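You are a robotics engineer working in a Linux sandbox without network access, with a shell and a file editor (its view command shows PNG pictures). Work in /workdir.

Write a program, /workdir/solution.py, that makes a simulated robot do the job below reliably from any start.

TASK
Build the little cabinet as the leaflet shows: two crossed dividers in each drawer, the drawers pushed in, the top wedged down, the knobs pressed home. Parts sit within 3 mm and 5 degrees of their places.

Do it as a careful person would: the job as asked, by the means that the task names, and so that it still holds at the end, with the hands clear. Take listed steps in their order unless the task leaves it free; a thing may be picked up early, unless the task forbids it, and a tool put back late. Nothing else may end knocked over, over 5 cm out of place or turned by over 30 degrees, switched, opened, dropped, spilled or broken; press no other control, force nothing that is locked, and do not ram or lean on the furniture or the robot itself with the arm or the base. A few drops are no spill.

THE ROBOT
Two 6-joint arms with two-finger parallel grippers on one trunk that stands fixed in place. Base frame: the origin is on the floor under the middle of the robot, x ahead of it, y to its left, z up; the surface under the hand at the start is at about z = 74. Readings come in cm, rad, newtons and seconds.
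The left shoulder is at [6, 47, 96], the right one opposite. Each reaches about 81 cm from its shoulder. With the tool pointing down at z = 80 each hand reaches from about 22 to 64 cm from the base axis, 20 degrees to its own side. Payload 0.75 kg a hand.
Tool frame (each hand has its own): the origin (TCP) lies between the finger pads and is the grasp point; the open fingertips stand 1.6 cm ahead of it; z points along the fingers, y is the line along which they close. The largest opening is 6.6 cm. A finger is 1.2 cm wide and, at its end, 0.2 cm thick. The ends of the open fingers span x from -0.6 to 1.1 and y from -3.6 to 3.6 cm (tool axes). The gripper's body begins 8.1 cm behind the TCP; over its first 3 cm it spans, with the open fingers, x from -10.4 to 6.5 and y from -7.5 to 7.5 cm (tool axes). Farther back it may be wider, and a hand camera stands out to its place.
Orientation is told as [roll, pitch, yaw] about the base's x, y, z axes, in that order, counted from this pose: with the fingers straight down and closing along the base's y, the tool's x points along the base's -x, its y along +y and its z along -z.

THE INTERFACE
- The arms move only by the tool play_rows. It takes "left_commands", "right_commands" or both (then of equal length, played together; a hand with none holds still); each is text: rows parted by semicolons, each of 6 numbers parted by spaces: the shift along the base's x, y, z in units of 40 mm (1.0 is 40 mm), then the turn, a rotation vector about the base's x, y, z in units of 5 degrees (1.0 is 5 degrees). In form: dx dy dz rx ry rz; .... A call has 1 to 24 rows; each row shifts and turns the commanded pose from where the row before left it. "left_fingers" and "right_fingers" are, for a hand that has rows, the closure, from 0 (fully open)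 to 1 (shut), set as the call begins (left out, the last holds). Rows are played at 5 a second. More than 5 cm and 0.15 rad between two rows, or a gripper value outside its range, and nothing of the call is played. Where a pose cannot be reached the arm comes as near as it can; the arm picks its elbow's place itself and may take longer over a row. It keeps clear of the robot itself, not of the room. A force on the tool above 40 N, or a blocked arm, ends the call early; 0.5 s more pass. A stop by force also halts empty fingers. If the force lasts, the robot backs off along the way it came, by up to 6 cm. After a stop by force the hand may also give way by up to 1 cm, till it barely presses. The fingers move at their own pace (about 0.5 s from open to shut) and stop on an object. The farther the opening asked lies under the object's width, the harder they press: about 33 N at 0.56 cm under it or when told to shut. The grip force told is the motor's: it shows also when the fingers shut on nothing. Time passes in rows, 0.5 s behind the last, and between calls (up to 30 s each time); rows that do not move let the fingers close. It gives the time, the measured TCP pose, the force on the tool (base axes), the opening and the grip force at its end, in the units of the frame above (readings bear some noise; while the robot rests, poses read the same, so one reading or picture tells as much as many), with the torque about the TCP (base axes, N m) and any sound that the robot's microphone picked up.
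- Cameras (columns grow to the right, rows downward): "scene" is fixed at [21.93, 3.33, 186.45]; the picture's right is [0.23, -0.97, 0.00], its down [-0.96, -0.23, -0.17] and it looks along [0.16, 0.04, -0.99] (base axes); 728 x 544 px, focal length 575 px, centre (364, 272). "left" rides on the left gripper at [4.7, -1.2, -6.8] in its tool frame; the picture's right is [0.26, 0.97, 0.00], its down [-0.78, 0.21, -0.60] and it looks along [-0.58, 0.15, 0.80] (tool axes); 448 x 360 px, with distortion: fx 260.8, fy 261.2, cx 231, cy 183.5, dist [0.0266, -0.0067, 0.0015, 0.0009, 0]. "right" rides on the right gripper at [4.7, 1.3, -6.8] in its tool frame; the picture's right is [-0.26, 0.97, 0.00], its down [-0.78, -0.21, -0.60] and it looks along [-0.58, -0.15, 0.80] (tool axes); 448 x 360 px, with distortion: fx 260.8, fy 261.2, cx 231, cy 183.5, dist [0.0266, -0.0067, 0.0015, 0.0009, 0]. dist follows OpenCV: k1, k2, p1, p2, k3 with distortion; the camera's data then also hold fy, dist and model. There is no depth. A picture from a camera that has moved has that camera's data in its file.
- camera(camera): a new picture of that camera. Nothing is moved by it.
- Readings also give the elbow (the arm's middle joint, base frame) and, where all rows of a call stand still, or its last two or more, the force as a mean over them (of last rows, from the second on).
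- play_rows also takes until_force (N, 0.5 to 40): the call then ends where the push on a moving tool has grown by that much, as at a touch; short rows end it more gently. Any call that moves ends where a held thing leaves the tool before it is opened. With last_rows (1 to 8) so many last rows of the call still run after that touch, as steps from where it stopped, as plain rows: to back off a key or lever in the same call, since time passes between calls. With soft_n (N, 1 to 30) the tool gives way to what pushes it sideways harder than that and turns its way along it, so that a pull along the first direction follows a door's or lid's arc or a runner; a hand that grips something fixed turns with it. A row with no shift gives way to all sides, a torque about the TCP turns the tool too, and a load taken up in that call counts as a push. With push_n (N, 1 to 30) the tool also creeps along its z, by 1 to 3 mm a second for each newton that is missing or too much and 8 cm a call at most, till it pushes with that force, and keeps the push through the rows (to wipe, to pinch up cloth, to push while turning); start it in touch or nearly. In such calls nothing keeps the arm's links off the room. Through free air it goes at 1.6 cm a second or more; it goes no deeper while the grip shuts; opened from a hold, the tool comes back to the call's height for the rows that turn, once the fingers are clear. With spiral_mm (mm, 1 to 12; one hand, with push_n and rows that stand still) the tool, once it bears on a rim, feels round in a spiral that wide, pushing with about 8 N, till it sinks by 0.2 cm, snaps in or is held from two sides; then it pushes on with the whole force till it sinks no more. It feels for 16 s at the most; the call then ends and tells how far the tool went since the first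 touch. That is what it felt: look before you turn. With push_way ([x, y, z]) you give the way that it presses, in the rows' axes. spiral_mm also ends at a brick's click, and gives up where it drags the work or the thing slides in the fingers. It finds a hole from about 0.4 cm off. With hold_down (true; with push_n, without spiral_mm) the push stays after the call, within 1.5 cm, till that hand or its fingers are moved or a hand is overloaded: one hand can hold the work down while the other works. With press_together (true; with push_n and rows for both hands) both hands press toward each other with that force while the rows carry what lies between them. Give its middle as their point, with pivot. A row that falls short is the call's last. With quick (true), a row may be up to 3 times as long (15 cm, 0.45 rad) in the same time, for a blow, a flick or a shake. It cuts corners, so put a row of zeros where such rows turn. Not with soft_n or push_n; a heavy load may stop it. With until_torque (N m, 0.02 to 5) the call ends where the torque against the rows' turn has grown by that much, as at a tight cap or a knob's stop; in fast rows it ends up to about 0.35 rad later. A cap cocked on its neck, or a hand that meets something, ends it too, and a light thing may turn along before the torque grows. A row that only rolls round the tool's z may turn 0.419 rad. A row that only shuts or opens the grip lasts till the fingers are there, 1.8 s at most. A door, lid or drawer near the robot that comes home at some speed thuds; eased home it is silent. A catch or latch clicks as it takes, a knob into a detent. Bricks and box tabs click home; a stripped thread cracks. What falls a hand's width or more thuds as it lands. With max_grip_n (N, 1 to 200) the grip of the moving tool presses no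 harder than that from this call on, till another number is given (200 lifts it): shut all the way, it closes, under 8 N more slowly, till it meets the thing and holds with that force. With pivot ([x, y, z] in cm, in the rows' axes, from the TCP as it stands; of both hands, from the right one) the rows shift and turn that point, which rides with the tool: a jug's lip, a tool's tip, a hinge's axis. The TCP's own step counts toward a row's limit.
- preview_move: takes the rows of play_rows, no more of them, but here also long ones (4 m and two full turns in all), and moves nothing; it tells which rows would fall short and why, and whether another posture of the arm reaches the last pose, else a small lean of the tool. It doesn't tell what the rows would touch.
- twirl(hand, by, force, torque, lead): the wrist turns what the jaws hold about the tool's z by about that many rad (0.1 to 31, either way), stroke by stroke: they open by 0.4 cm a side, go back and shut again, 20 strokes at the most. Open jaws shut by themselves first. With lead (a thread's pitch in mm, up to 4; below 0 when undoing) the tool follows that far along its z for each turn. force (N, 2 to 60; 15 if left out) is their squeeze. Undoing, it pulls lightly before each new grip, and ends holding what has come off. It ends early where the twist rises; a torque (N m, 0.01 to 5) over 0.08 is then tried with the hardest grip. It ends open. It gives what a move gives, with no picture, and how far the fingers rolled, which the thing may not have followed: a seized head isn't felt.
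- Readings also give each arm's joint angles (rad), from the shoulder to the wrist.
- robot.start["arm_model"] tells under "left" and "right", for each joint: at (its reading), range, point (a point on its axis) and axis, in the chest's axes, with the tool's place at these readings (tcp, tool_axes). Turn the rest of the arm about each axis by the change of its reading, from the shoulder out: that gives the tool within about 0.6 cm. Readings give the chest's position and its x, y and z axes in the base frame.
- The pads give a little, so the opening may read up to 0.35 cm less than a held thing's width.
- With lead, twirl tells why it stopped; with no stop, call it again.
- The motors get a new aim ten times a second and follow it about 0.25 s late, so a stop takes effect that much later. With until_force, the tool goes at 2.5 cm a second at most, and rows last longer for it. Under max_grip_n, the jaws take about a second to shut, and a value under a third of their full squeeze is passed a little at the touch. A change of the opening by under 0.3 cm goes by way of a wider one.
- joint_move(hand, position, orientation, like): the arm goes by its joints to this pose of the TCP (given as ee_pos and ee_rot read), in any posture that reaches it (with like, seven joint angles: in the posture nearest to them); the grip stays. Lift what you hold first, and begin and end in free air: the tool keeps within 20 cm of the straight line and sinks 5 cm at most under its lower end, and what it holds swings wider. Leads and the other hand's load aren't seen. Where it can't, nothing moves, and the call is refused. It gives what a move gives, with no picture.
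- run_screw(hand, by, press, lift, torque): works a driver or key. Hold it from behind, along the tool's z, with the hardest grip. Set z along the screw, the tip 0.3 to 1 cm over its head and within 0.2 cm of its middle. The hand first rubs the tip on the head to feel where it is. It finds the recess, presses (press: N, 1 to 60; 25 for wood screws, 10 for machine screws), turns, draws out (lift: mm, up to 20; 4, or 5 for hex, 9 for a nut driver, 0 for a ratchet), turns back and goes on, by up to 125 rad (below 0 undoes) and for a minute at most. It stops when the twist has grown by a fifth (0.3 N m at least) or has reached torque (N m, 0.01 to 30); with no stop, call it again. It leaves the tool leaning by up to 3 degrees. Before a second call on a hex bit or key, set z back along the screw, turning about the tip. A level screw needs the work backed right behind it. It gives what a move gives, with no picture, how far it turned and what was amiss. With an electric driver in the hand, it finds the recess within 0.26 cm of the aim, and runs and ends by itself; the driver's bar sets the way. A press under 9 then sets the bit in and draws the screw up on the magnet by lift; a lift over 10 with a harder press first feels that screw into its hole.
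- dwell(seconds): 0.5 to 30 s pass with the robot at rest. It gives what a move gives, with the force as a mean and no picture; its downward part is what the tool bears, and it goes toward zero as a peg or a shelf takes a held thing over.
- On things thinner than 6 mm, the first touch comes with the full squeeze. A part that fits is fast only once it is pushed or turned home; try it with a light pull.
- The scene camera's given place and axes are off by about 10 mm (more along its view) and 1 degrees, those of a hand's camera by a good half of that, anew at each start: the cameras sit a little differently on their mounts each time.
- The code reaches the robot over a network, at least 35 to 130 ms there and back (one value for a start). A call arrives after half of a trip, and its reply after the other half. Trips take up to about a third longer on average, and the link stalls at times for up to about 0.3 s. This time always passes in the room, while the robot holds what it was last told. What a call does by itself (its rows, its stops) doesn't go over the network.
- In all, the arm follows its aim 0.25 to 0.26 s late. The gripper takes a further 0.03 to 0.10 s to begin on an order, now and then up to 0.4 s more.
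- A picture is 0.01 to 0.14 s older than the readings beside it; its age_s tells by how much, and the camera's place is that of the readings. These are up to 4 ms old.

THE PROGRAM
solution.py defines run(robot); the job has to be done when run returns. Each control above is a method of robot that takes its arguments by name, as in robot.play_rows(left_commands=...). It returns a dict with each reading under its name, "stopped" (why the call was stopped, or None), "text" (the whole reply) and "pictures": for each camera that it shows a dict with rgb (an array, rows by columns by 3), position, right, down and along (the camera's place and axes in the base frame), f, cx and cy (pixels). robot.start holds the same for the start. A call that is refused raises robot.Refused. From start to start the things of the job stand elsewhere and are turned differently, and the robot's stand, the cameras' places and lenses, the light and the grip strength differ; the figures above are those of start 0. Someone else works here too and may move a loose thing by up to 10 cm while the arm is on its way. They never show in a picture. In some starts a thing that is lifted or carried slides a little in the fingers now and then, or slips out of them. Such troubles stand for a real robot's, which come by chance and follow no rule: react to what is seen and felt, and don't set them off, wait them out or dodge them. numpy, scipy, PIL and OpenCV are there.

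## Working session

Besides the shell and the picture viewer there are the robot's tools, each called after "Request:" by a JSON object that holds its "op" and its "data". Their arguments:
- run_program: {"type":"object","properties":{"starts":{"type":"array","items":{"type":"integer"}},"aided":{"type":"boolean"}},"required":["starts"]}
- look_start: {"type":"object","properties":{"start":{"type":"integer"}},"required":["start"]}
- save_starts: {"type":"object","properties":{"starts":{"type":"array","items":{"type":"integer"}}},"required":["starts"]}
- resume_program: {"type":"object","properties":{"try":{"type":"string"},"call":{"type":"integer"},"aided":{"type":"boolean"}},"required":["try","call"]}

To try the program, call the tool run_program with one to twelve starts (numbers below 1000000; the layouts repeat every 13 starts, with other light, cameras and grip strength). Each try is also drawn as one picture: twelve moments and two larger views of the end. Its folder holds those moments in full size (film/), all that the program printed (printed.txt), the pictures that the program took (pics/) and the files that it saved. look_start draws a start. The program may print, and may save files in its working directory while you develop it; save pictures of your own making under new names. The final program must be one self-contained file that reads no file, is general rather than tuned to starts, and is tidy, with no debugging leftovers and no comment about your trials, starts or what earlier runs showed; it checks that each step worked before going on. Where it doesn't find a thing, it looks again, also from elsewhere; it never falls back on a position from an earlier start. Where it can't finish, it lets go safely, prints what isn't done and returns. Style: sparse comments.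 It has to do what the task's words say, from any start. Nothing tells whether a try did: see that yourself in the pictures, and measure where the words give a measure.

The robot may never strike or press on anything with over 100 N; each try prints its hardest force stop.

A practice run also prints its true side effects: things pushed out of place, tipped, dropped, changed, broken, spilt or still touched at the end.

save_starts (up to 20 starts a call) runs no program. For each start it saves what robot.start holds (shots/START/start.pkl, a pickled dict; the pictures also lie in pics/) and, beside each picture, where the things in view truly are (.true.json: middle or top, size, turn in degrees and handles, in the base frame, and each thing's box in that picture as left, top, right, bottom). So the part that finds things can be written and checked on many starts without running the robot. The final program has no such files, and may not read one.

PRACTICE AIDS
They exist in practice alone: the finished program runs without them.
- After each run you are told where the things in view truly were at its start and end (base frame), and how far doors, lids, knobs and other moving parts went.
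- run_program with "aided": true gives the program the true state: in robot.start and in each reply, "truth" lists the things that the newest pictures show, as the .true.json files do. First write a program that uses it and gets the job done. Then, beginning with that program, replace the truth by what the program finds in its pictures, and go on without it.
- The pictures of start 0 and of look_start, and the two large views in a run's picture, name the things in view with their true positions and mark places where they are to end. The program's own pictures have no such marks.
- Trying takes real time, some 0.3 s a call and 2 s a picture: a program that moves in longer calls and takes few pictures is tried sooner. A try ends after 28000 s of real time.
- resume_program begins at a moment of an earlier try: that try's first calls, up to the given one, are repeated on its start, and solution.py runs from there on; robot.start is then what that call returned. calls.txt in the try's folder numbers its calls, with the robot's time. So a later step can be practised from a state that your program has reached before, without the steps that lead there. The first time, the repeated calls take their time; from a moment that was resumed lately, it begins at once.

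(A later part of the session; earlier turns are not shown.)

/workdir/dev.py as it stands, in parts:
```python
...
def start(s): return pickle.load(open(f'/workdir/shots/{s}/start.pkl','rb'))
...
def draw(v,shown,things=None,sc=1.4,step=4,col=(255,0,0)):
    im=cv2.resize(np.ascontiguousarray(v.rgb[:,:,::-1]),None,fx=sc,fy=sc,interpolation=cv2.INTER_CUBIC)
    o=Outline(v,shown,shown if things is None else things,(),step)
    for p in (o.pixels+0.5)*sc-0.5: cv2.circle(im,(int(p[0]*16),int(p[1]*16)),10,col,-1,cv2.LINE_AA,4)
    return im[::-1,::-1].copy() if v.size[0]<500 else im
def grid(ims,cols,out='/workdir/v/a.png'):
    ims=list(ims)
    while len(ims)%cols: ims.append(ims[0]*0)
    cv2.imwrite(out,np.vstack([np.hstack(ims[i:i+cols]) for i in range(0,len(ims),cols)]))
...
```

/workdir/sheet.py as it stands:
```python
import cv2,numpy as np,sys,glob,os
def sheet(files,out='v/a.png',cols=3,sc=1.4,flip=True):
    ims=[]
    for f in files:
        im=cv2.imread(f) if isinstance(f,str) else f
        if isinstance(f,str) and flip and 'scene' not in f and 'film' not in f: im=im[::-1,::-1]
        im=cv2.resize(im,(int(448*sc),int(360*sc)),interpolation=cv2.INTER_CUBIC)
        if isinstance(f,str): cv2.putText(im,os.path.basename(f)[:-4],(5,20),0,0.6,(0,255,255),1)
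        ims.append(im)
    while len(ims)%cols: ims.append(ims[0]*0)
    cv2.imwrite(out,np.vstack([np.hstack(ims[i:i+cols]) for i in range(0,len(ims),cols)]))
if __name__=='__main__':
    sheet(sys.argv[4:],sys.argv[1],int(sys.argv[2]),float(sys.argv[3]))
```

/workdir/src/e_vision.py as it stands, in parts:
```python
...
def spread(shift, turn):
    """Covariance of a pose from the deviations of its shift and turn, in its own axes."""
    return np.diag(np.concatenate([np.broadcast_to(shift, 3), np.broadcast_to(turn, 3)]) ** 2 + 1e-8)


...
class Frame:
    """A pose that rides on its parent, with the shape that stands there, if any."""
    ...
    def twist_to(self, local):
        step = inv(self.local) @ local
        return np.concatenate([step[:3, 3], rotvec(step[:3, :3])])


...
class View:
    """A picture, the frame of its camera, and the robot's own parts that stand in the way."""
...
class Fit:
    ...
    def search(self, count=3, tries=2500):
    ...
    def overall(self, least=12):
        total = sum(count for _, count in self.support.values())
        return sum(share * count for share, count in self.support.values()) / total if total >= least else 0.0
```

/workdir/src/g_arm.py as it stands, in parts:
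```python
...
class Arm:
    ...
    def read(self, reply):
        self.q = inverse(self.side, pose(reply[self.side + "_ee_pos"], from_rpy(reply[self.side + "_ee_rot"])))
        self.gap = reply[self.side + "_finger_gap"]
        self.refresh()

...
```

```bash
cd /workdir && cat src/g_arm.py src/h_bench.py
```

```text
MOUNTS = {"left": pose((4.745, -1.233, -6.853), rot((-0.5436, -0.4188, 1.264))),
          "right": pose((4.745, 1.233, -6.853), rot((-0.4481, -0.5825, 1.7588)))}
OPEN = 6.6
FINGER_TIP = vec(0.35, 0, 1.47)
# How far a joint stays off its command: per N m that it bears, and by its friction (rad).
SAG = vec(0, 2.85, 2.85, 8.2, 6.7, 12) / 1000
FRICTION, FRICTION_BY_LOAD = vec(5.5, 3.8, 7.2, 2.4, 1.5, 6) / 1000, vec(0, 1.2, 0, 1.9, 1.7, 0) / 1000
# Doubt about the joints' zeros, the shoulder's pose and the fingers' pose on the wrist.
ARM_DOUBT = np.diag(np.repeat([0.012, 0.04, 0.6, 0.006, 0.2, 0.008], 3) ** 2)
READING_DOUBT = spread(0.02, 0.001)


def skew(v):
    return np.cross(np.eye(3), v)


class Arm:
    """Where an arm truly is, from its readings and the errors found in them so far."""

    def __init__(self, side):
        self.side = side
        self.zero, self.base, self.tip = np.zeros(6), np.eye(4), np.eye(4)
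        self.tool = Frame(np.eye(4), None, PALM)
        self.camera = Frame(MOUNTS[side], self.tool)
        self.fingers = [Frame(np.eye(4), self.tool, FINGERS[sign]) for sign in (1, -1)]
        self.limbs = [Frame(np.eye(4), None, LIMB), Frame(np.eye(4), None, LIMB)]
        self.body = [self.tool] + self.fingers + self.limbs
        self.q, self.gap, self.aim = np.zeros(6), OPEN, np.eye(4)
        self.held, self.load, self.bias = None, 0.0, np.zeros(6)

    def read(self, reply):
        self.q = inverse(self.side, pose(reply[self.side + "_ee_pos"], from_rpy(reply[self.side + "_ee_rot"])))
        self.gap = reply[self.side + "_finger_gap"]
        self.refresh()

    def refresh(self):
        T, points, axes = forward(self.side, self.q + self.zero)
        self.tool.local = self.base @ T @ self.tip
        for finger, sign in zip(self.fingers, (1, -1)):
            finger.local = pose((0, sign * self.gap / 2, 0))
        for limb, start, end in zip(self.limbs, points[1:3], points[2:4]):
            along = unit(end - start)
            limb.local = self.base @ pose(start, np.column_stack([np.cross(axes[1], along), axes[1], along]))

    def pose_at(self, q):
        return self.base @ forward(self.side, q + self.zero)[0] @ self.tip

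    def joints(self, T):
        return inverse(self.side, inv(self.base) @ T @ inv(self.tip)) - self.zero

    def solve(self, T):
        """Joint readings that bring the tool to a pose; None if it is out of reach."""
        if norm(span_of(self.side, T)) > 62:
            return None
        q = self.joints(T)
        return q if np.all(q > JOINT_LOW) and np.all(q < JOINT_HIGH) else None

    def sensitivity(self):
        """How the tool's pose, in its own axes, changes with the arm's errors."""
        T = self.tool.local
        by_base = np.eye(6)
        by_base[:3, 3:] = -skew(T[:3, 3] - SHOULDER[self.side])
        moves = np.hstack([jacobian(self.side, self.q + self.zero), by_base])
        return np.hstack([np.kron(np.eye(2), T[:3, :3].T) @ moves, np.eye(6)])

    def nudge(self, change):
        self.zero = self.zero + change[:6]
        self.base = moved(np.eye(4), change[6:9], change[9:12], SHOULDER[self.side]) @ self.base
        self.tip = self.tip @ pose(change[12:15], rot(change[15:]))
        self.refresh()

    def command(self, q, sense):
        """The aim under which the joints come to rest at q, when each arrives in the given sense."""
        T, points, axes = forward(self.side, q)
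        torque = np.zeros(6)
        for mass, place, last in ((1.19, points[2], 1), (1.05, apply(T, (-1.2, 0, -10.2)), 5), (self.load, T[:3, 3], 5)):
            arms = place - points
            torque += 0.0981 * mass * (arms[:, 0] * axes[:, 1] - arms[:, 1] * axes[:, 0]) * (np.arange(6) <= last)
        return q + self.bias - SAG * torque + sense * (FRICTION + FRICTION_BY_LOAD * np.abs(torque))

    def cloud(self, qs, gap, cargo=()):
        """Points on the hand, the forearm and the cargo at each posture, and the radius that each stands for."""
        fingers = [FINGERS[sign].skin(0.7) + (0, sign * gap / 2, 0) for sign in (1, -1)]
        groups = fingers + [apply(T, shape.skin(1.2)) for shape, T in cargo] + [PALM.skin(1.8)]
        local = np.concatenate(groups)
        radii = np.concatenate([np.zeros(len(local) - len(groups[-1])), np.full(len(groups[-1]), 0.5), np.full(9, 4.0)])
        cloud = []
        for q in qs:
            T, points, _ = forward(self.side, q + self.zero)
            cloud.append(np.concatenate([apply(self.base @ T @ self.tip, local), np.linspace(points[2], points[3], 9)]))
        return np.array(cloud), radii


class Belief:
    """One Kalman filter over the arms' errors, the scene camera and the poses of the things."""

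    def __init__(self, arms):
        self.P, self.slots = np.zeros((0, 0)), {}
        self.owners = {arm.tool: arm for arm in arms}
        for arm in arms:
            self.reset(arm, ARM_DOUBT)

    def reset(self, key, covariance):
        if key not in self.slots:
            self.slots[key] = slice(len(self.P), len(self.P) + len(covariance))
            self.P = np.pad(self.P, (0, len(covariance)))
        s = self.slots[key]
        self.P[s], self.P[:, s] = 0, 0
        self.P[s, s] = covariance

    def loosen(self, key, covariance):
        self.P[self.slots[key], self.slots[key]] += covariance

    def movers(self, frames):
        """The uncertain frames that these ride on."""
        found = []
        for frame in frames:
            while frame is not None:
                if frame not in found and (frame in self.slots or frame in self.owners):
                    found.append(frame)
                frame = frame.parent
        return found

    def prior(self, frames):
        A, noise = np.zeros((6 * len(frames), len(self.P))), 1e-9 * np.eye(6 * len(frames))
        for k, frame in enumerate(frames):
            rows = slice(6 * k, 6 * k + 6)
            if frame in self.owners:
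                A[rows, self.slots[self.owners[frame]]] = self.owners[frame].sensitivity()
                noise[rows, rows] = READING_DOUBT
            else:
                A[rows, self.slots[frame]] = np.eye(6)
        return A, A @ self.P @ A.T + noise

    def absorb(self, fit):
        twist = np.concatenate([Frame(local).twist_to(frame.local) for frame, local in zip(fit.free, fit.origin)])
        fit.restore()
        A, prior = self.prior(fit.free)
        gain = np.linalg.solve(prior, A @ self.P).T
        change = gain @ twist
        self.P -= gain @ (prior - fit.covariance) @ gain.T
        self.P = (self.P + self.P.T) / 2
        for key, s in self.slots.items():
            key.nudge(change[s])
PARKED = {"left": pose((27, 56, 107), TOOL_DOWN), "right": pose((28, -52, 107), TOOL_DOWN)}
FAR = 3.0


class Trouble(Exception):
    """A step did not work; the job looks again and tries anew."""


def least_gap(cloud, radii, things, floor=True):
    """For each set of points, its least distance from the things and the table, up to FAR."""
    gaps = np.minimum((cloud[..., 2] - radii).min(1) - TABLE, FAR) if floor else np.full(len(cloud), FAR)
    low, high = (cloud - radii[:, None]).min(1) - FAR, (cloud + radii[:, None]).max(1) + FAR
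    for thing in things:
        T, shape = thing.T, thing.shape
        middle, half = apply(T, shape.middle), np.abs(T[:3, :3]) @ (shape.high - shape.middle)
        sets = np.nonzero(np.all((low < middle + half) & (high > middle - half), 1))[0]
        if len(sets):
            local = apply(inv(T), cloud[sets])
            beyond = np.abs(local - shape.middle) - (shape.high - shape.middle)
            apart = np.maximum(np.maximum(beyond[..., 0], beyond[..., 1]), beyond[..., 2])
            near = apart - radii < gaps[sets, None]
            if near.any():
                apart[near] = np.maximum(apart[near], shape.distance(local[near]))
            gaps[sets] = np.minimum(gaps[sets], (apart - radii).min(1))
    return gaps


def eased(count):
    share = np.arange(1, count + 1) / count
    return 0.2 * share + 0.8 * share ** 2 * (3 - 2 * share)


class Bench:
    """The robot, what it believes about the table, and the means to look and to move."""

    def __init__(self, robot):
        self.robot = robot
        self.left, self.right = self.arms = [Arm("left"), Arm("right")]
        self.belief = Belief(self.arms)
        self.things, self.fixtures, self.table = [], [Frame(np.eye(4), None, STAND)], None
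        self.scene_camera = Frame(given_pose(robot.start["pictures"]["scene"]))
        self.belief.reset(self.scene_camera, spread((0.8, 0.8, 1.2), 0.015))
        self.rng = np.random.default_rng(0)
        self.take(robot.start)

    def take(self, reply):
        self.reply = reply
        for arm in self.arms:
            arm.read(reply)
        return reply

    def other(self, arm):
        return self.right if arm is self.left else self.left

    def add(self, thing, covariance):
        self.things.append(thing)
        self.belief.reset(thing, covariance)

    # Looking

    def view(self, arm=None):
        name = "scene" if arm is None else arm.side
        picture = self.take(self.robot.camera(camera=name))["pictures"][name]
        if arm is None:
            return View(picture, self.scene_camera, self.left.body + self.right.body)
        return View(picture, arm.camera, arm.fingers + self.other(arm).body)

    def fit(self, views, skip=()):
        """The best match of all things in view, not yet believed."""
        shown = [thing for thing in self.things if thing not in skip]
        counts = sum(np.bincount(Outline(view, shown, self.things, step=8).owner, minlength=len(shown))
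                     for view in views)
        shown = [thing for thing, count in zip(shown, counts) if count > 3]
        free = self.belief.movers([view.frame for view in views] + shown)
        fit = Fit(views, shown, self.things, free, self.belief.prior(free)[1])
        doubt = fit.doubt()
        if doubt > 6:
            return fit.search(6, 8000)
        return fit.search(2, 1500) if doubt > 1.8 else fit.refine((4, 3, 2))

    def learn(self, views):
        """Updates the belief from the views; tells how well each thing in them matched."""
        for thing in self.things:
            if thing.parent is None:
                self.belief.loosen(thing, spread(0.006, 0.0006) * np.outer(*[level_axes(thing.T)] * 2))
        fit = self.fit(views)
        matches = {thing: fit.match(thing) for thing, (_, count) in fit.support.items() if count >= 8}
        poor = [thing for thing, share in matches.items() if share < 0.4]
        if poor and len(poor) < len(matches):
            fit.restore()
            fit = self.fit(views, poor)
        if fit.overall() > 0.5:
            self.belief.absorb(fit)
        else:
            fit.restore()
        return matches

    def look(self, *arms):
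        self.views = [self.view(arm) for arm in arms]
        return self.learn(self.views)

    # Keeping clear

    def cargo(self, arm):
        back = inv(arm.tool.T)
        return [(thing.shape, back @ thing.T) for thing in self.things if thing.rides_on(arm.tool)]

    def clearance(self, arm, qs, gap=None, cargo=(), skip=(), alone=False):
        """The least distance of the arm from everything else, at each posture."""
        cloud, radii = arm.cloud(qs, arm.gap if gap is None else gap, cargo)
        other = self.other(arm)
        things = [thing for thing in self.things if not thing.rides_on(arm.tool)
                  and not any(thing.rides_on(frame) for frame in skip)]
        gaps = least_gap(cloud, radii, things + self.fixtures)
        return gaps if alone else np.minimum(gaps, least_gap(cloud, radii + 1.5, other.body, False))

    def route(self, arm, goal, margin):
        """Postures that lead to the goal by straight runs of the joints; None if there is no way."""
        cargo, ends = self.cargo(arm), np.array([arm.q, goal])
        at_ends = self.clearance(arm, ends, cargo=cargo) - 0.15
        places = np.array([arm.pose_at(q)[:3, 3] for q in ends])
        upright = arm.held is not None and arm.held.shape is DRAWER

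        def passable(a, b):
            qs = np.linspace(a, b, 3 + int(rows_between(a, b) * 2.5))
            poses = np.array([arm.pose_at(q) for q in qs])
            away = np.linalg.norm(poses[:, None, :3, 3] - places, axis=2)
            if upright and (poses @ arm.held.local)[:, 2, 2].min() < 0.85:
                return False
            return np.all(self.clearance(arm, qs, cargo=cargo) > np.minimum((at_ends + 0.25 * away).min(1), margin))

        nodes, known = list(ends), {}
        for q in ends:
            T = arm.pose_at(q)
            nodes += [arm.solve(moved(T, way)) for way in (4 * EZ, 10 * EZ, 18 * EZ, -6 * T[:3, 2], -13 * T[:3, 2])]
            nodes += [q - vec(0, lift, 0, 0, -lift * (q[4] < 1.6), 0) for lift in (0.15, 0.35)]
        for extra in (0, 25, 50):
            for _ in range(extra):
                nodes.append(ends[0] + (ends[1] - ends[0]) * self.rng.uniform(size=6)
                             + self.rng.normal(vec(0, -0.35, 0, 0, 0, 0), vec(0.35, 0.3, 0.3, 0.2, 0.3, 0.2)))
            nodes[2:] = [q for q in nodes[2:] if q is not None and np.all(q > JOINT_LOW) and np.all(q < JOINT_HIGH)]
            costs = np.array([[rows_between(a, b) + 2 for b in nodes] for a in nodes])
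            for _ in range(40):
                for (i, j), free in known.items():
                    if not free:
                        costs[i, j] = costs[j, i] = 0
                before = dijkstra(costs, indices=1, return_predecessors=True)[1]
                if before[0] < 0:
                    break
                path = [0]
                while path[-1] != 1:
                    path.append(before[path[-1]])
                for i, j in zip(path, path[1:]):
                    if (i, j) not in known:
                        known[i, j] = passable(nodes[i], nodes[j])
                    if not known[i, j]:
                        break
                else:
                    return [nodes[i] for i in path]
        return None

    # Moving

    def place_joints(self, arm, T):
        """Sets the commanded pose anew, wherever it was."""
        self.take(self.robot.joint_move(hand=arm.side, position=T[:3, 3].tolist(), orientation=to_rpy(T[:3, :3])))
        arm.aim, arm.bias = T, np.zeros(6)

    def play(self, arm, aims, gap=None):
        rows = []
        for q in aims:
            T = forward(arm.side, q)[0]
            shift, turn = between(arm.aim, T)
            count = 1 + int(max(norm(shift) / 4.9, norm(turn) / 0.148))
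            rows += [" ".join(f"{v / count:.6f}" for v in (*(shift / 4), *(turn / DEG / 5)))] * count
            arm.aim = T
        fingers = {} if gap is None else {arm.side + "_fingers": float(np.clip(1 - gap / OPEN, 0, 1))}
        for first in range(0, len(rows), 24):
            reply = self.take(self.robot.play_rows(**{arm.side + "_commands": ";".join(rows[first:first + 24])}, **fingers))
            if reply["stopped"]:
                self.place_joints(arm, forward(arm.side, arm.command(arm.q, 0))[0])
                raise Trouble(f"the {arm.side} arm was stopped: {reply['stopped']}")

    def follow(self, arm, qs, gap=None):
        """Runs through the postures, one a row, making up for sag and friction."""
        at, aims = arm.q, []
        for q in qs:
            sense = np.clip((q - at) / 0.002, -1, 1)
            at = np.where(np.abs(sense) == 1, q, at)
            aims.append(arm.command(q, sense))
        self.play(arm, aims, gap)

    def travel(self, arm, goal, gap=None, margin=1.8):
        path = self.route(arm, goal, margin)
        if path is None and self.park(self.other(arm)):
            path = self.route(arm, goal, margin)
        if path is None:
            raise Trouble(f"the {arm.side} arm finds no free way")
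        self.follow(arm, [a + (b - a) * share for a, b in zip(path, path[1:])
                          for share in eased(2 + int(1.3 * rows_between(a, b)))], gap)

    def park(self, arm):
        """Takes the arm out of the way; tells whether it had to move."""
        goal = arm.solve(PARKED[arm.side])
        if rows_between(arm.q, goal) < 1:
            return False
        self.travel(arm, goal)
        return True

    def line(self, arm, start, end, step):
        shift, turn = between(start, end)
        count = 1 + int(max(norm(shift), 15 * norm(turn)) / step)
        return [arm.joints(blend(start, end, (k + 1) / count)) for k in range(count)]

    def slide(self, arm, T, step=1.2, gap=None):
        """Moves the tool straight to a pose."""
        qs = self.line(arm, arm.tool.T, T, step)
        if np.any(np.array(qs) < JOINT_LOW - 0.1) or np.any(np.array(qs) > JOINT_HIGH + 0.05):
            raise Trouble(f"the {arm.side} arm cannot reach")
        self.follow(arm, qs, gap)

    def settle(self, arm, T, tolerance=0.1, point=FINGER_TIP, tries=4):
        """Corrects the tool in free air till a point on it is where it should be."""
        goal = arm.joints(T)
        for _ in range(tries):
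            if norm(apply(T, point) - apply(arm.tool.T, point)) < tolerance:
                break
            moving = np.abs(goal - arm.q) > 0.002
            self.follow(arm, [goal])
            arm.bias += 0.3 * np.clip(goal - arm.q, -0.01, 0.01) * moving

    def set_fingers(self, arm, gap, rows=2):
        self.follow(arm, [arm.q] * rows, gap)


def rows_between(a, b):
    """About how many rows a straight run of the joints takes."""
    d = b - a
    return max(math.hypot(55 * d[0], 45 * d[1] + 25 * d[2], 22 * d[2], 12 * d[3], 15 * d[4]) / 4.5,
               math.hypot(abs(d[0]) * 0.5 + abs(d[5]) + 0.7 * abs(d[3]), d[1] + d[2] + d[4]) / 0.15)


def level_axes(T):
    """Which of a frame's own shifts and turns keep it lying on the table."""
    up = np.abs(T[2, :3]) > 0.7
    return np.concatenate([~up, up]).astype(float)
```

View /workdir/start0/pics/000_scene.png

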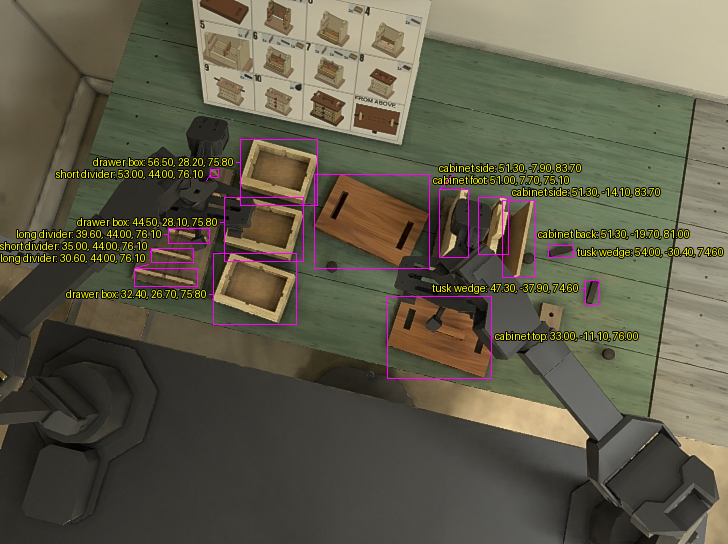

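```bash
cd /workdir && cat t7.py t5.py && cat old/x3.py | head -60 && ls runs/004_start4/pics | head -80 && cat runs/004_start4/calls.txt | head -20
```

```text
exec(open('dev.py').read())
ims=[]
P=[(s,pickle.load(open(f'runs/006_start{s}/log.pkl','rb'))[1]) for s in (4,2,10)]+[(s,start(s)['pictures']['scene']) for s in (5,7,12)]
def kit(name):
    R=Frame(flat(0,0,74),None,{'rack':PANEL_RACK,'drack':DIVIDER_RACK,'block':KNOB_BLOCK,'drawer':DRAWER,'top':TOP,'foot':FOOT}[name])
    if name=='foot': R.local=flat(0,0,76.2)
    if name=='rack': return [R,Frame(pose((0,6,2.2)),R,SIDES[1],'sideL'),Frame(pose((0,-1,2.2)),R,SIDES[-1],'sideR'),Frame(pose((0,-6.0,0.55),rot(EX*0.037)@rot(EZ*-math.pi/2)),R,BACK,'back')]
    if name=='drack': return [R]+[Frame(pose((-11.22+4.5*i,0,0.6)),R,(LONG_DIVIDER,SHORT_DIVIDER)[i%2],'div') for i in range(6)]
    return [R]
for s,p in P:
    cam=Frame(given_pose(p));v=View(p,cam);W=true_world(s);known=[]
    t=time.time()
    for name,yaws,n in (('drawer',np.arange(0,360,5),5),('foot',np.arange(0,180,5),3),('top',np.arange(0,180,5),3),('rack',np.arange(-20,21,5),3),('drack',np.arange(-20,21,5),3),('block',np.arange(-20,21,5),3)):
        M=kit(name);F=M[0];rest=F.local
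        C=flat_places(v,M,yaws*DEG,n,known);o=[];res=[]
        for T in C:
            F.local=T@rest;f=Fit([v],M,M+known,[F],on_table(0.6,0.06),3).refine((4,3,2))
            m=sum(a*b for a,b in f.support.values())/max(1,sum(b for a,b in f.support.values()))
            o.append('(%.0f %.0f %.0f: %.2f %.0f)'%(*F.place[:2],yaw_of(F.T)/DEG,m,f.score));res.append((f.score,F.local))
        res.sort(key=lambda r:-r[0])
        for sc,T in res[:3 if name=='drawer' else 1]:
            M=kit(name);M[0].local=T;known+=M
        print(s,name,*o)
    print(time.time()-t);t=time.time()
    f=Fit([v],W,W,[cam],spread(1.2,0.02)).search(6,8000);t=time.time()
    tab,leaf=table_and_leaflet(v,W)
    sp=dark_spots(v,W,tab);print(sp,time.time()-t)
    im=np.clip(from_above(v,74)[0][:,:,::-1],0,255).astype(np.uint8).copy();im[~tab]=im[~tab]//2+np.array([80,0,0],np.uint8)
    for xy,yaw in sp: cv2.circle(im,tuple(int(a) for a in cells_of(xy)[::-1]),9,(0,0,255) if yaw is None else (255,0,255))
    if leaf: cv2.polylines(im,[cv2.convexHull(cells_of(leaf.corners)[:,::-1].astype(np.int32))],True,(0,255,255))
    ims.append(im[::-1,::-1])
grid(ims,3)
exec(open('dev.py').read())
ims=[]
for s in range(13):
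    p=start(s)['pictures']['scene'];v=View(p,Frame(given_pose(p)))
    X,Y=np.meshgrid(np.arange(82,8,-0.25),np.arange(62,-58,-0.25),indexing='ij')
    px=v.project(np.stack([X,Y,X*0+75],-1)).astype(np.float32)
    im=cv2.remap(np.ascontiguousarray(v.rgb[:,:,::-1]),px[...,0],px[...,1],cv2.INTER_CUBIC)
    for x in range(20,81,10): cv2.putText(im,str(x),(0,int((82-x)*4)+3),0,0.3,(255,255,0))
    for y in range(-50,61,10): cv2.putText(im,str(y),(int((62-y)*4)-6,290),0,0.3,(255,255,0))
    ims.append(label(im,s))
    print(s,[(t['name'][-4:],*t['centre'][:2],t['yaw']) for t in truth(s) if t['name'] in('cabinet foot','cabinet top','drawer box','tusk wedge','cabinet back') or 'knob' in t['name']])
grid(ims,4)
import pickle
def run(robot):
    rng=np.random.default_rng(int(robot.start['left_ee_pos'][0]*100))
    log=[];cmd={};qc={}
    H=('left','right')
    def jm(h,T):
        r=robot.joint_move(hand=h,position=[float(x) for x in T[:3,3]],orientation=[float(x) for x in to_rpy(T[:3,:3])])
        cmd[h]=T;qc[h]=inverse(h,T);return r
    def play(tag,seq):
        a={}
        for h in H:
            rows=[]
            for q in seq[h]:
                T=forward(h,q)[0];s,t=between(cmd[h],T);cmd[h]=T;qc[h]=q
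                rows.append(' '.join('%.6f'%x for x in [*(s/4),*(t/DEG/5)]))
            a[h+'_commands']=';'.join(rows)
        r=robot.play_rows(**a)
        log.append((tag,seq,{k:v for k,v in r.items() if k!='pictures'}))
    for p,R in (((42,20,104),(-0.6,0.3,0)),((35,44,84),(0,0,0)),((45,14,106),(0,0.8,0))):
        jm('left',pose(p,tool_axes(*R)));jm('right',pose((p[0],-p[1],p[2]),tool_axes(-R[0],R[1],0)))
        home=dict(qc)
        for i in range(50):
            seq={}
            for h in H:
                d=np.exp(rng.uniform(np.log(1.5),np.log(30),6))*1e-3*np.sign(rng.normal(size=6)-(qc[h]-home[h])/0.04)
                seq[h]=[qc[h]+d]
            play('step',seq)
            if i%10==0: play('wait',{h:[qc[h]]*8 for h in H})
        for n in (1,3,8):
          for i in range(12):
            seq={}
            for h in H:
                q=home[h]+rng.normal(size=6)*0.002;d=0.025*rng.choice([-1,1],6)*vec(1,1,1,.6,.6,.8)
                seq[h]=[(q-d+qc[h])/2,q-d,q-d,q-d]+[q-d*(1-(k+1)/n) for k in range(n)]
            play(f're{n}',seq)
        for hold in (1,2):
          for i in range(8):
            seq={}
            for h in H:
                q=home[h]+rng.normal(size=6)*0.004;d=rng.choice([-1,1],6)*vec(1,1,1,.6,.6,.8)
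                A=np.linspace(0.02,0.002,20//hold)
                seq[h]=[q+d*a*(-1)**k for k,a in enumerate(A) for _ in range(hold)]+[q]
            play(f'di{hold}',seq)
    pickle.dump(log,open('log.pkl','wb'))
000_left.json
000_left.png
000_right.json
000_right.png
000_scene.json
000_scene.png
007_right.json
007_right.png
010_right.json
010_right.png
013_right.json
013_right.png
016_right.json
016_right.png
018_right.json
018_right.png
020_right.json
020_right.png
026_right.json
026_right.png
028_right.json
028_right.png
031_right.json
031_right.png
039_scene.json
039_scene.png
041_left.json
041_left.png
043_left.json
043_left.png
046_left.json
046_left.png
048_left.json
048_left.png
050_left.json
050_left.png
053_left.json
053_left.png
055_left.json
055_left.png
059_left.json
059_left.png
1 1.8 s joint_move
2 3.6 s joint_move
3 3.7 s camera
4 5.6 s joint_move
5 5.7 s camera
6 7.1 s joint_move
7 8.7 s joint_move
8 8.8 s camera
9 10.8 s joint_move
10 10.8 s camera
11 11.9 s joint_move
12 11.9 s camera
13 13.6 s joint_move
14 13.7 s camera
15 15.9 s joint_move
16 18.4 s joint_move
17 18.5 s camera
18 19.9 s joint_move
19 19.9 s camera
20 21.9 s joint_move
```

```bash
cd /workdir && python3 sheet.py v/a.png 4 1.0 runs/004_start4/pics/0{07,10,13,16,18,20,26,28,31}_right.png runs/004_start4/pics/0{41,43,46,48,50,53,55}_left.png; ls runs/003_start0/pics runs/005_start4/pics | grep png | tr '\n' ' '
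```

```text
000_left.png 000_right.png 000_scene.png 004_right.png 006_left.png 009_left.png 011_left.png 013_left.png 015_left.png 017_left.png 020_left.png 022_scene.png 000_left.png 000_right.png 000_scene.png 003_right.png 007_right.png 010_right.png 013_right.png 016_right.png 020_right.png 023_right.png 026_right.png 030_right.png 033_right.png 036_right.png 039_right.png 043_right.png 046_right.png 049_right.png 053_right.png 056_right.png 059_right.png 062_right.png 066_right.png 069_right.png 072_right.png 076_right.png 079_right.png 082_right.png 085_right.png 089_right.png 092_right.png 095_right.png 099_right.png 102_right.png 105_right.png 108_right.png 112_right.png 115_right.png 118_right.png 122_right.png 127_left.png 128_right.png 130_left.png 131_right.png 133_left.png 134_right.png 136_left.png 137_right.png 140_left.png 141_right.png 143_left.png 144_right.png 146_left.png 147_right.png 
```

View /workdir/v/a.png

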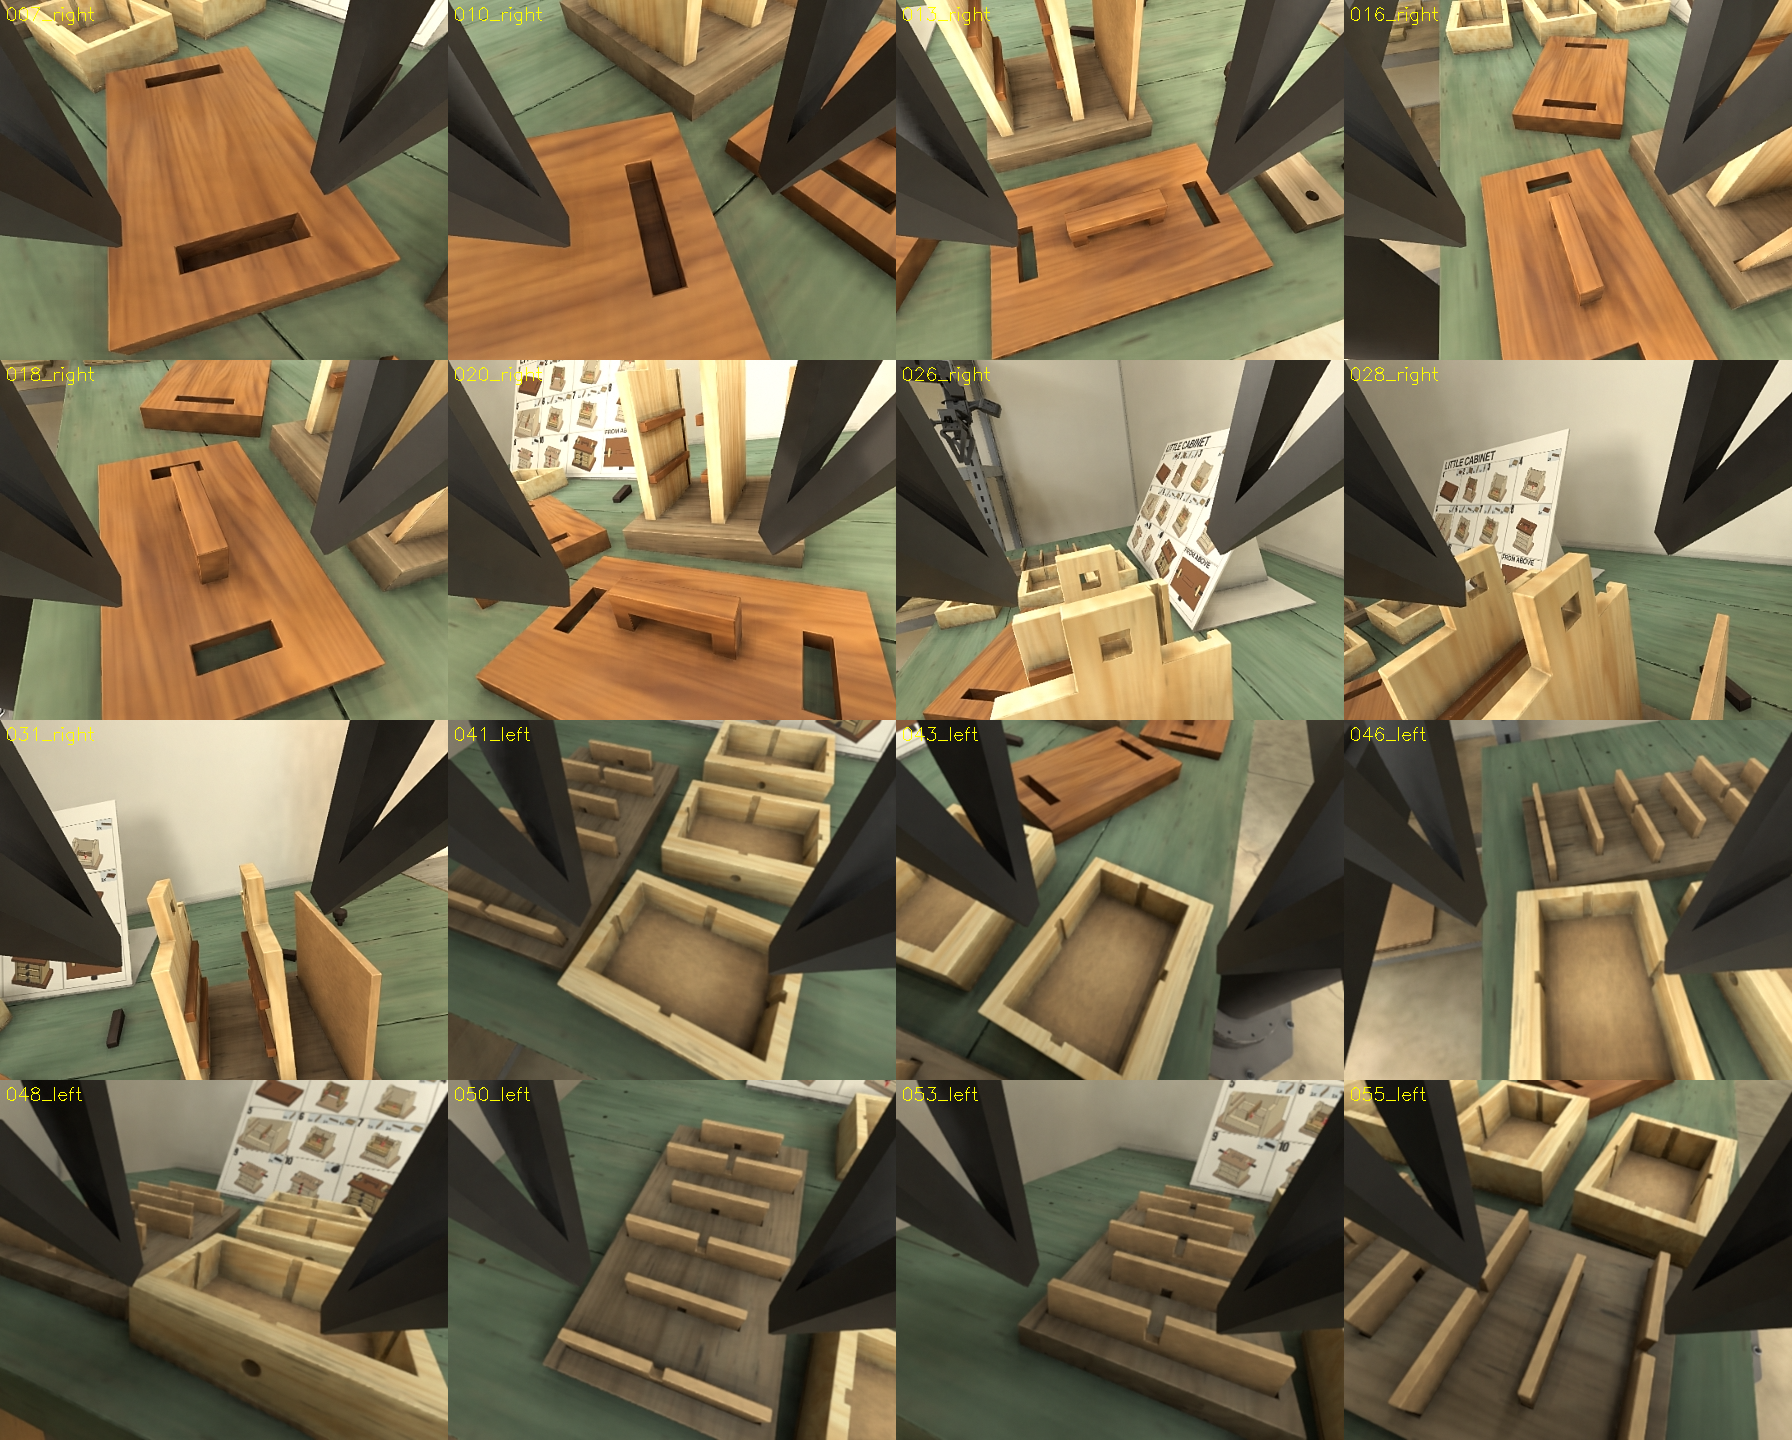

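```bash
cd /workdir && df -h . | tail -1 && cat > t8.py <<'E'
exec(open('dev.py').read())
ims=[]
for s in range(13):
    st=start(s);o=[]
    for side in('left','right'):
        arm=Arm(side);arm.read(st)
        v=View(st['pictures'][side],arm.camera)
        t=time.time()
        f=Fit([v],arm.fingers,arm.fingers,[arm.camera],spread(0.6,0.007),3).search(4,4000)
        o.append('%s %.2f %s %.2fs'%(side,f.overall(),Frame(MOUNTS[side]).twist_to(arm.camera.local)*[1,1,1,57,57,57],time.time()-t))
        if s<4: ims.append(draw(v,arm.fingers,sc=1))
    print(s,*o)
print(st.keys(), st['pictures']['left'].keys())
grid(ims,4)
E
python3 t8.py
```

```text
/dev/vda        252G  1.7G   80G   3% /
0 left 0.79 [-0.269 -0.374 -0.698 -0.171  0.257  0.32 ] 0.19s right 0.93 [ 0.898 -0.174  1.609 -0.404 -0.025 -0.392] 0.17s
1 left 0.95 [-0.266  0.243 -0.393 -0.038 -0.077  0.122] 0.17s right 0.92 [ 0.158  0.293 -0.232  0.363 -0.261 -0.387] 0.17s
2 left 0.84 [-0.157  0.284 -1.25  -0.249  0.139 -0.03 ] 0.16s right 0.94 [ 0.331 -0.11   0.017 -0.192  0.087  0.279] 0.11s
3 left 0.86 [-0.209 -0.225  0.685 -0.241  0.246 -0.067] 0.16s right 0.93 [-0.085 -0.053 -0.165 -0.223 -0.499 -0.617] 0.12s
4 left 0.90 [0.271 0.198 0.214 0.439 0.378 0.131] 0.12s right 0.96 [ 0.21  -0.34   0.872 -0.124  0.002  0.569] 0.12s
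5 left 0.94 [ 0.242 -0.07  -0.265  0.261 -0.18   0.07 ] 0.15s right 0.88 [ 0.065 -0.281  0.942  0.271  0.25   0.422] 0.14s
6 left 0.91 [ 0.087 -0.041  0.05   0.17   0.248 -0.399] 0.13s right 0.94 [ 1.261  0.37  -0.743  0.231 -0.042  0.394] 0.12s
7 left 0.91 [ 0.228  0.261 -0.757 -0.189  0.551  0.131] 0.12s right 0.92 [ 0.705 -0.16   0.188 -0.047 -0.172  0.462] 0.12s
8 left 0.91 [-0.065  0.65  -0.438  0.116  0.135 -0.157] 0.12s right 0.92 [-0.058  0.266 -0.018 -0.383 -0.138 -0.109] 0.12s
9 left 0.86 [ 0.012 -0.439  0.403  0.485 -0.077  0.333] 0.12s right 0.92 [ 0.213  0.156 -0.654 -0.242 -0.394  0.361] 0.17s
10 left 0.93 [ 0.08  -0.231 -0.029 -0.385  0.491  0.025] 0.15s right 0.89 [ 0.347 -0.065  0.126 -0.216 -0.372 -0.332] 0.17s
11 left 0.92 [-0.447 -0.429  0.856  0.102 -0.161 -0.111] 0.16s right 0.75 [-0.591  0.085  0.158 -0.013  0.06   0.223] 0.16s
12 left 0.82 [-0.206 -0.418 -0.476 -0.126  0.142 -0.433] 0.16s right 0.92 [ 0.349 -0.443 -0.684  0.167  0.043  0.302] 0.17s
dict_keys(['stopped', 'text', 'time', 'left_ee_pos', 'left_ee_rot', 'left_ft_force', 'left_ft_torque', 'left_finger_gap', 'left_gripper_force', 'left_joint angles', 'left_elbow', 'right_ee_pos', 'right_ee_rot', 'right_ft_force', 'right_ft_torque', 'right_finger_gap', 'right_gripper_force', 'right_joint angles', 'right_elbow', 'chest position', 'chest axes', 'pictures', 'arm_model']) dict_keys(['position', 'right', 'down', 'along', 'f', 'cx', 'cy', 'fy', 'dist', 'model', 'age_s', 'rgb'])
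```

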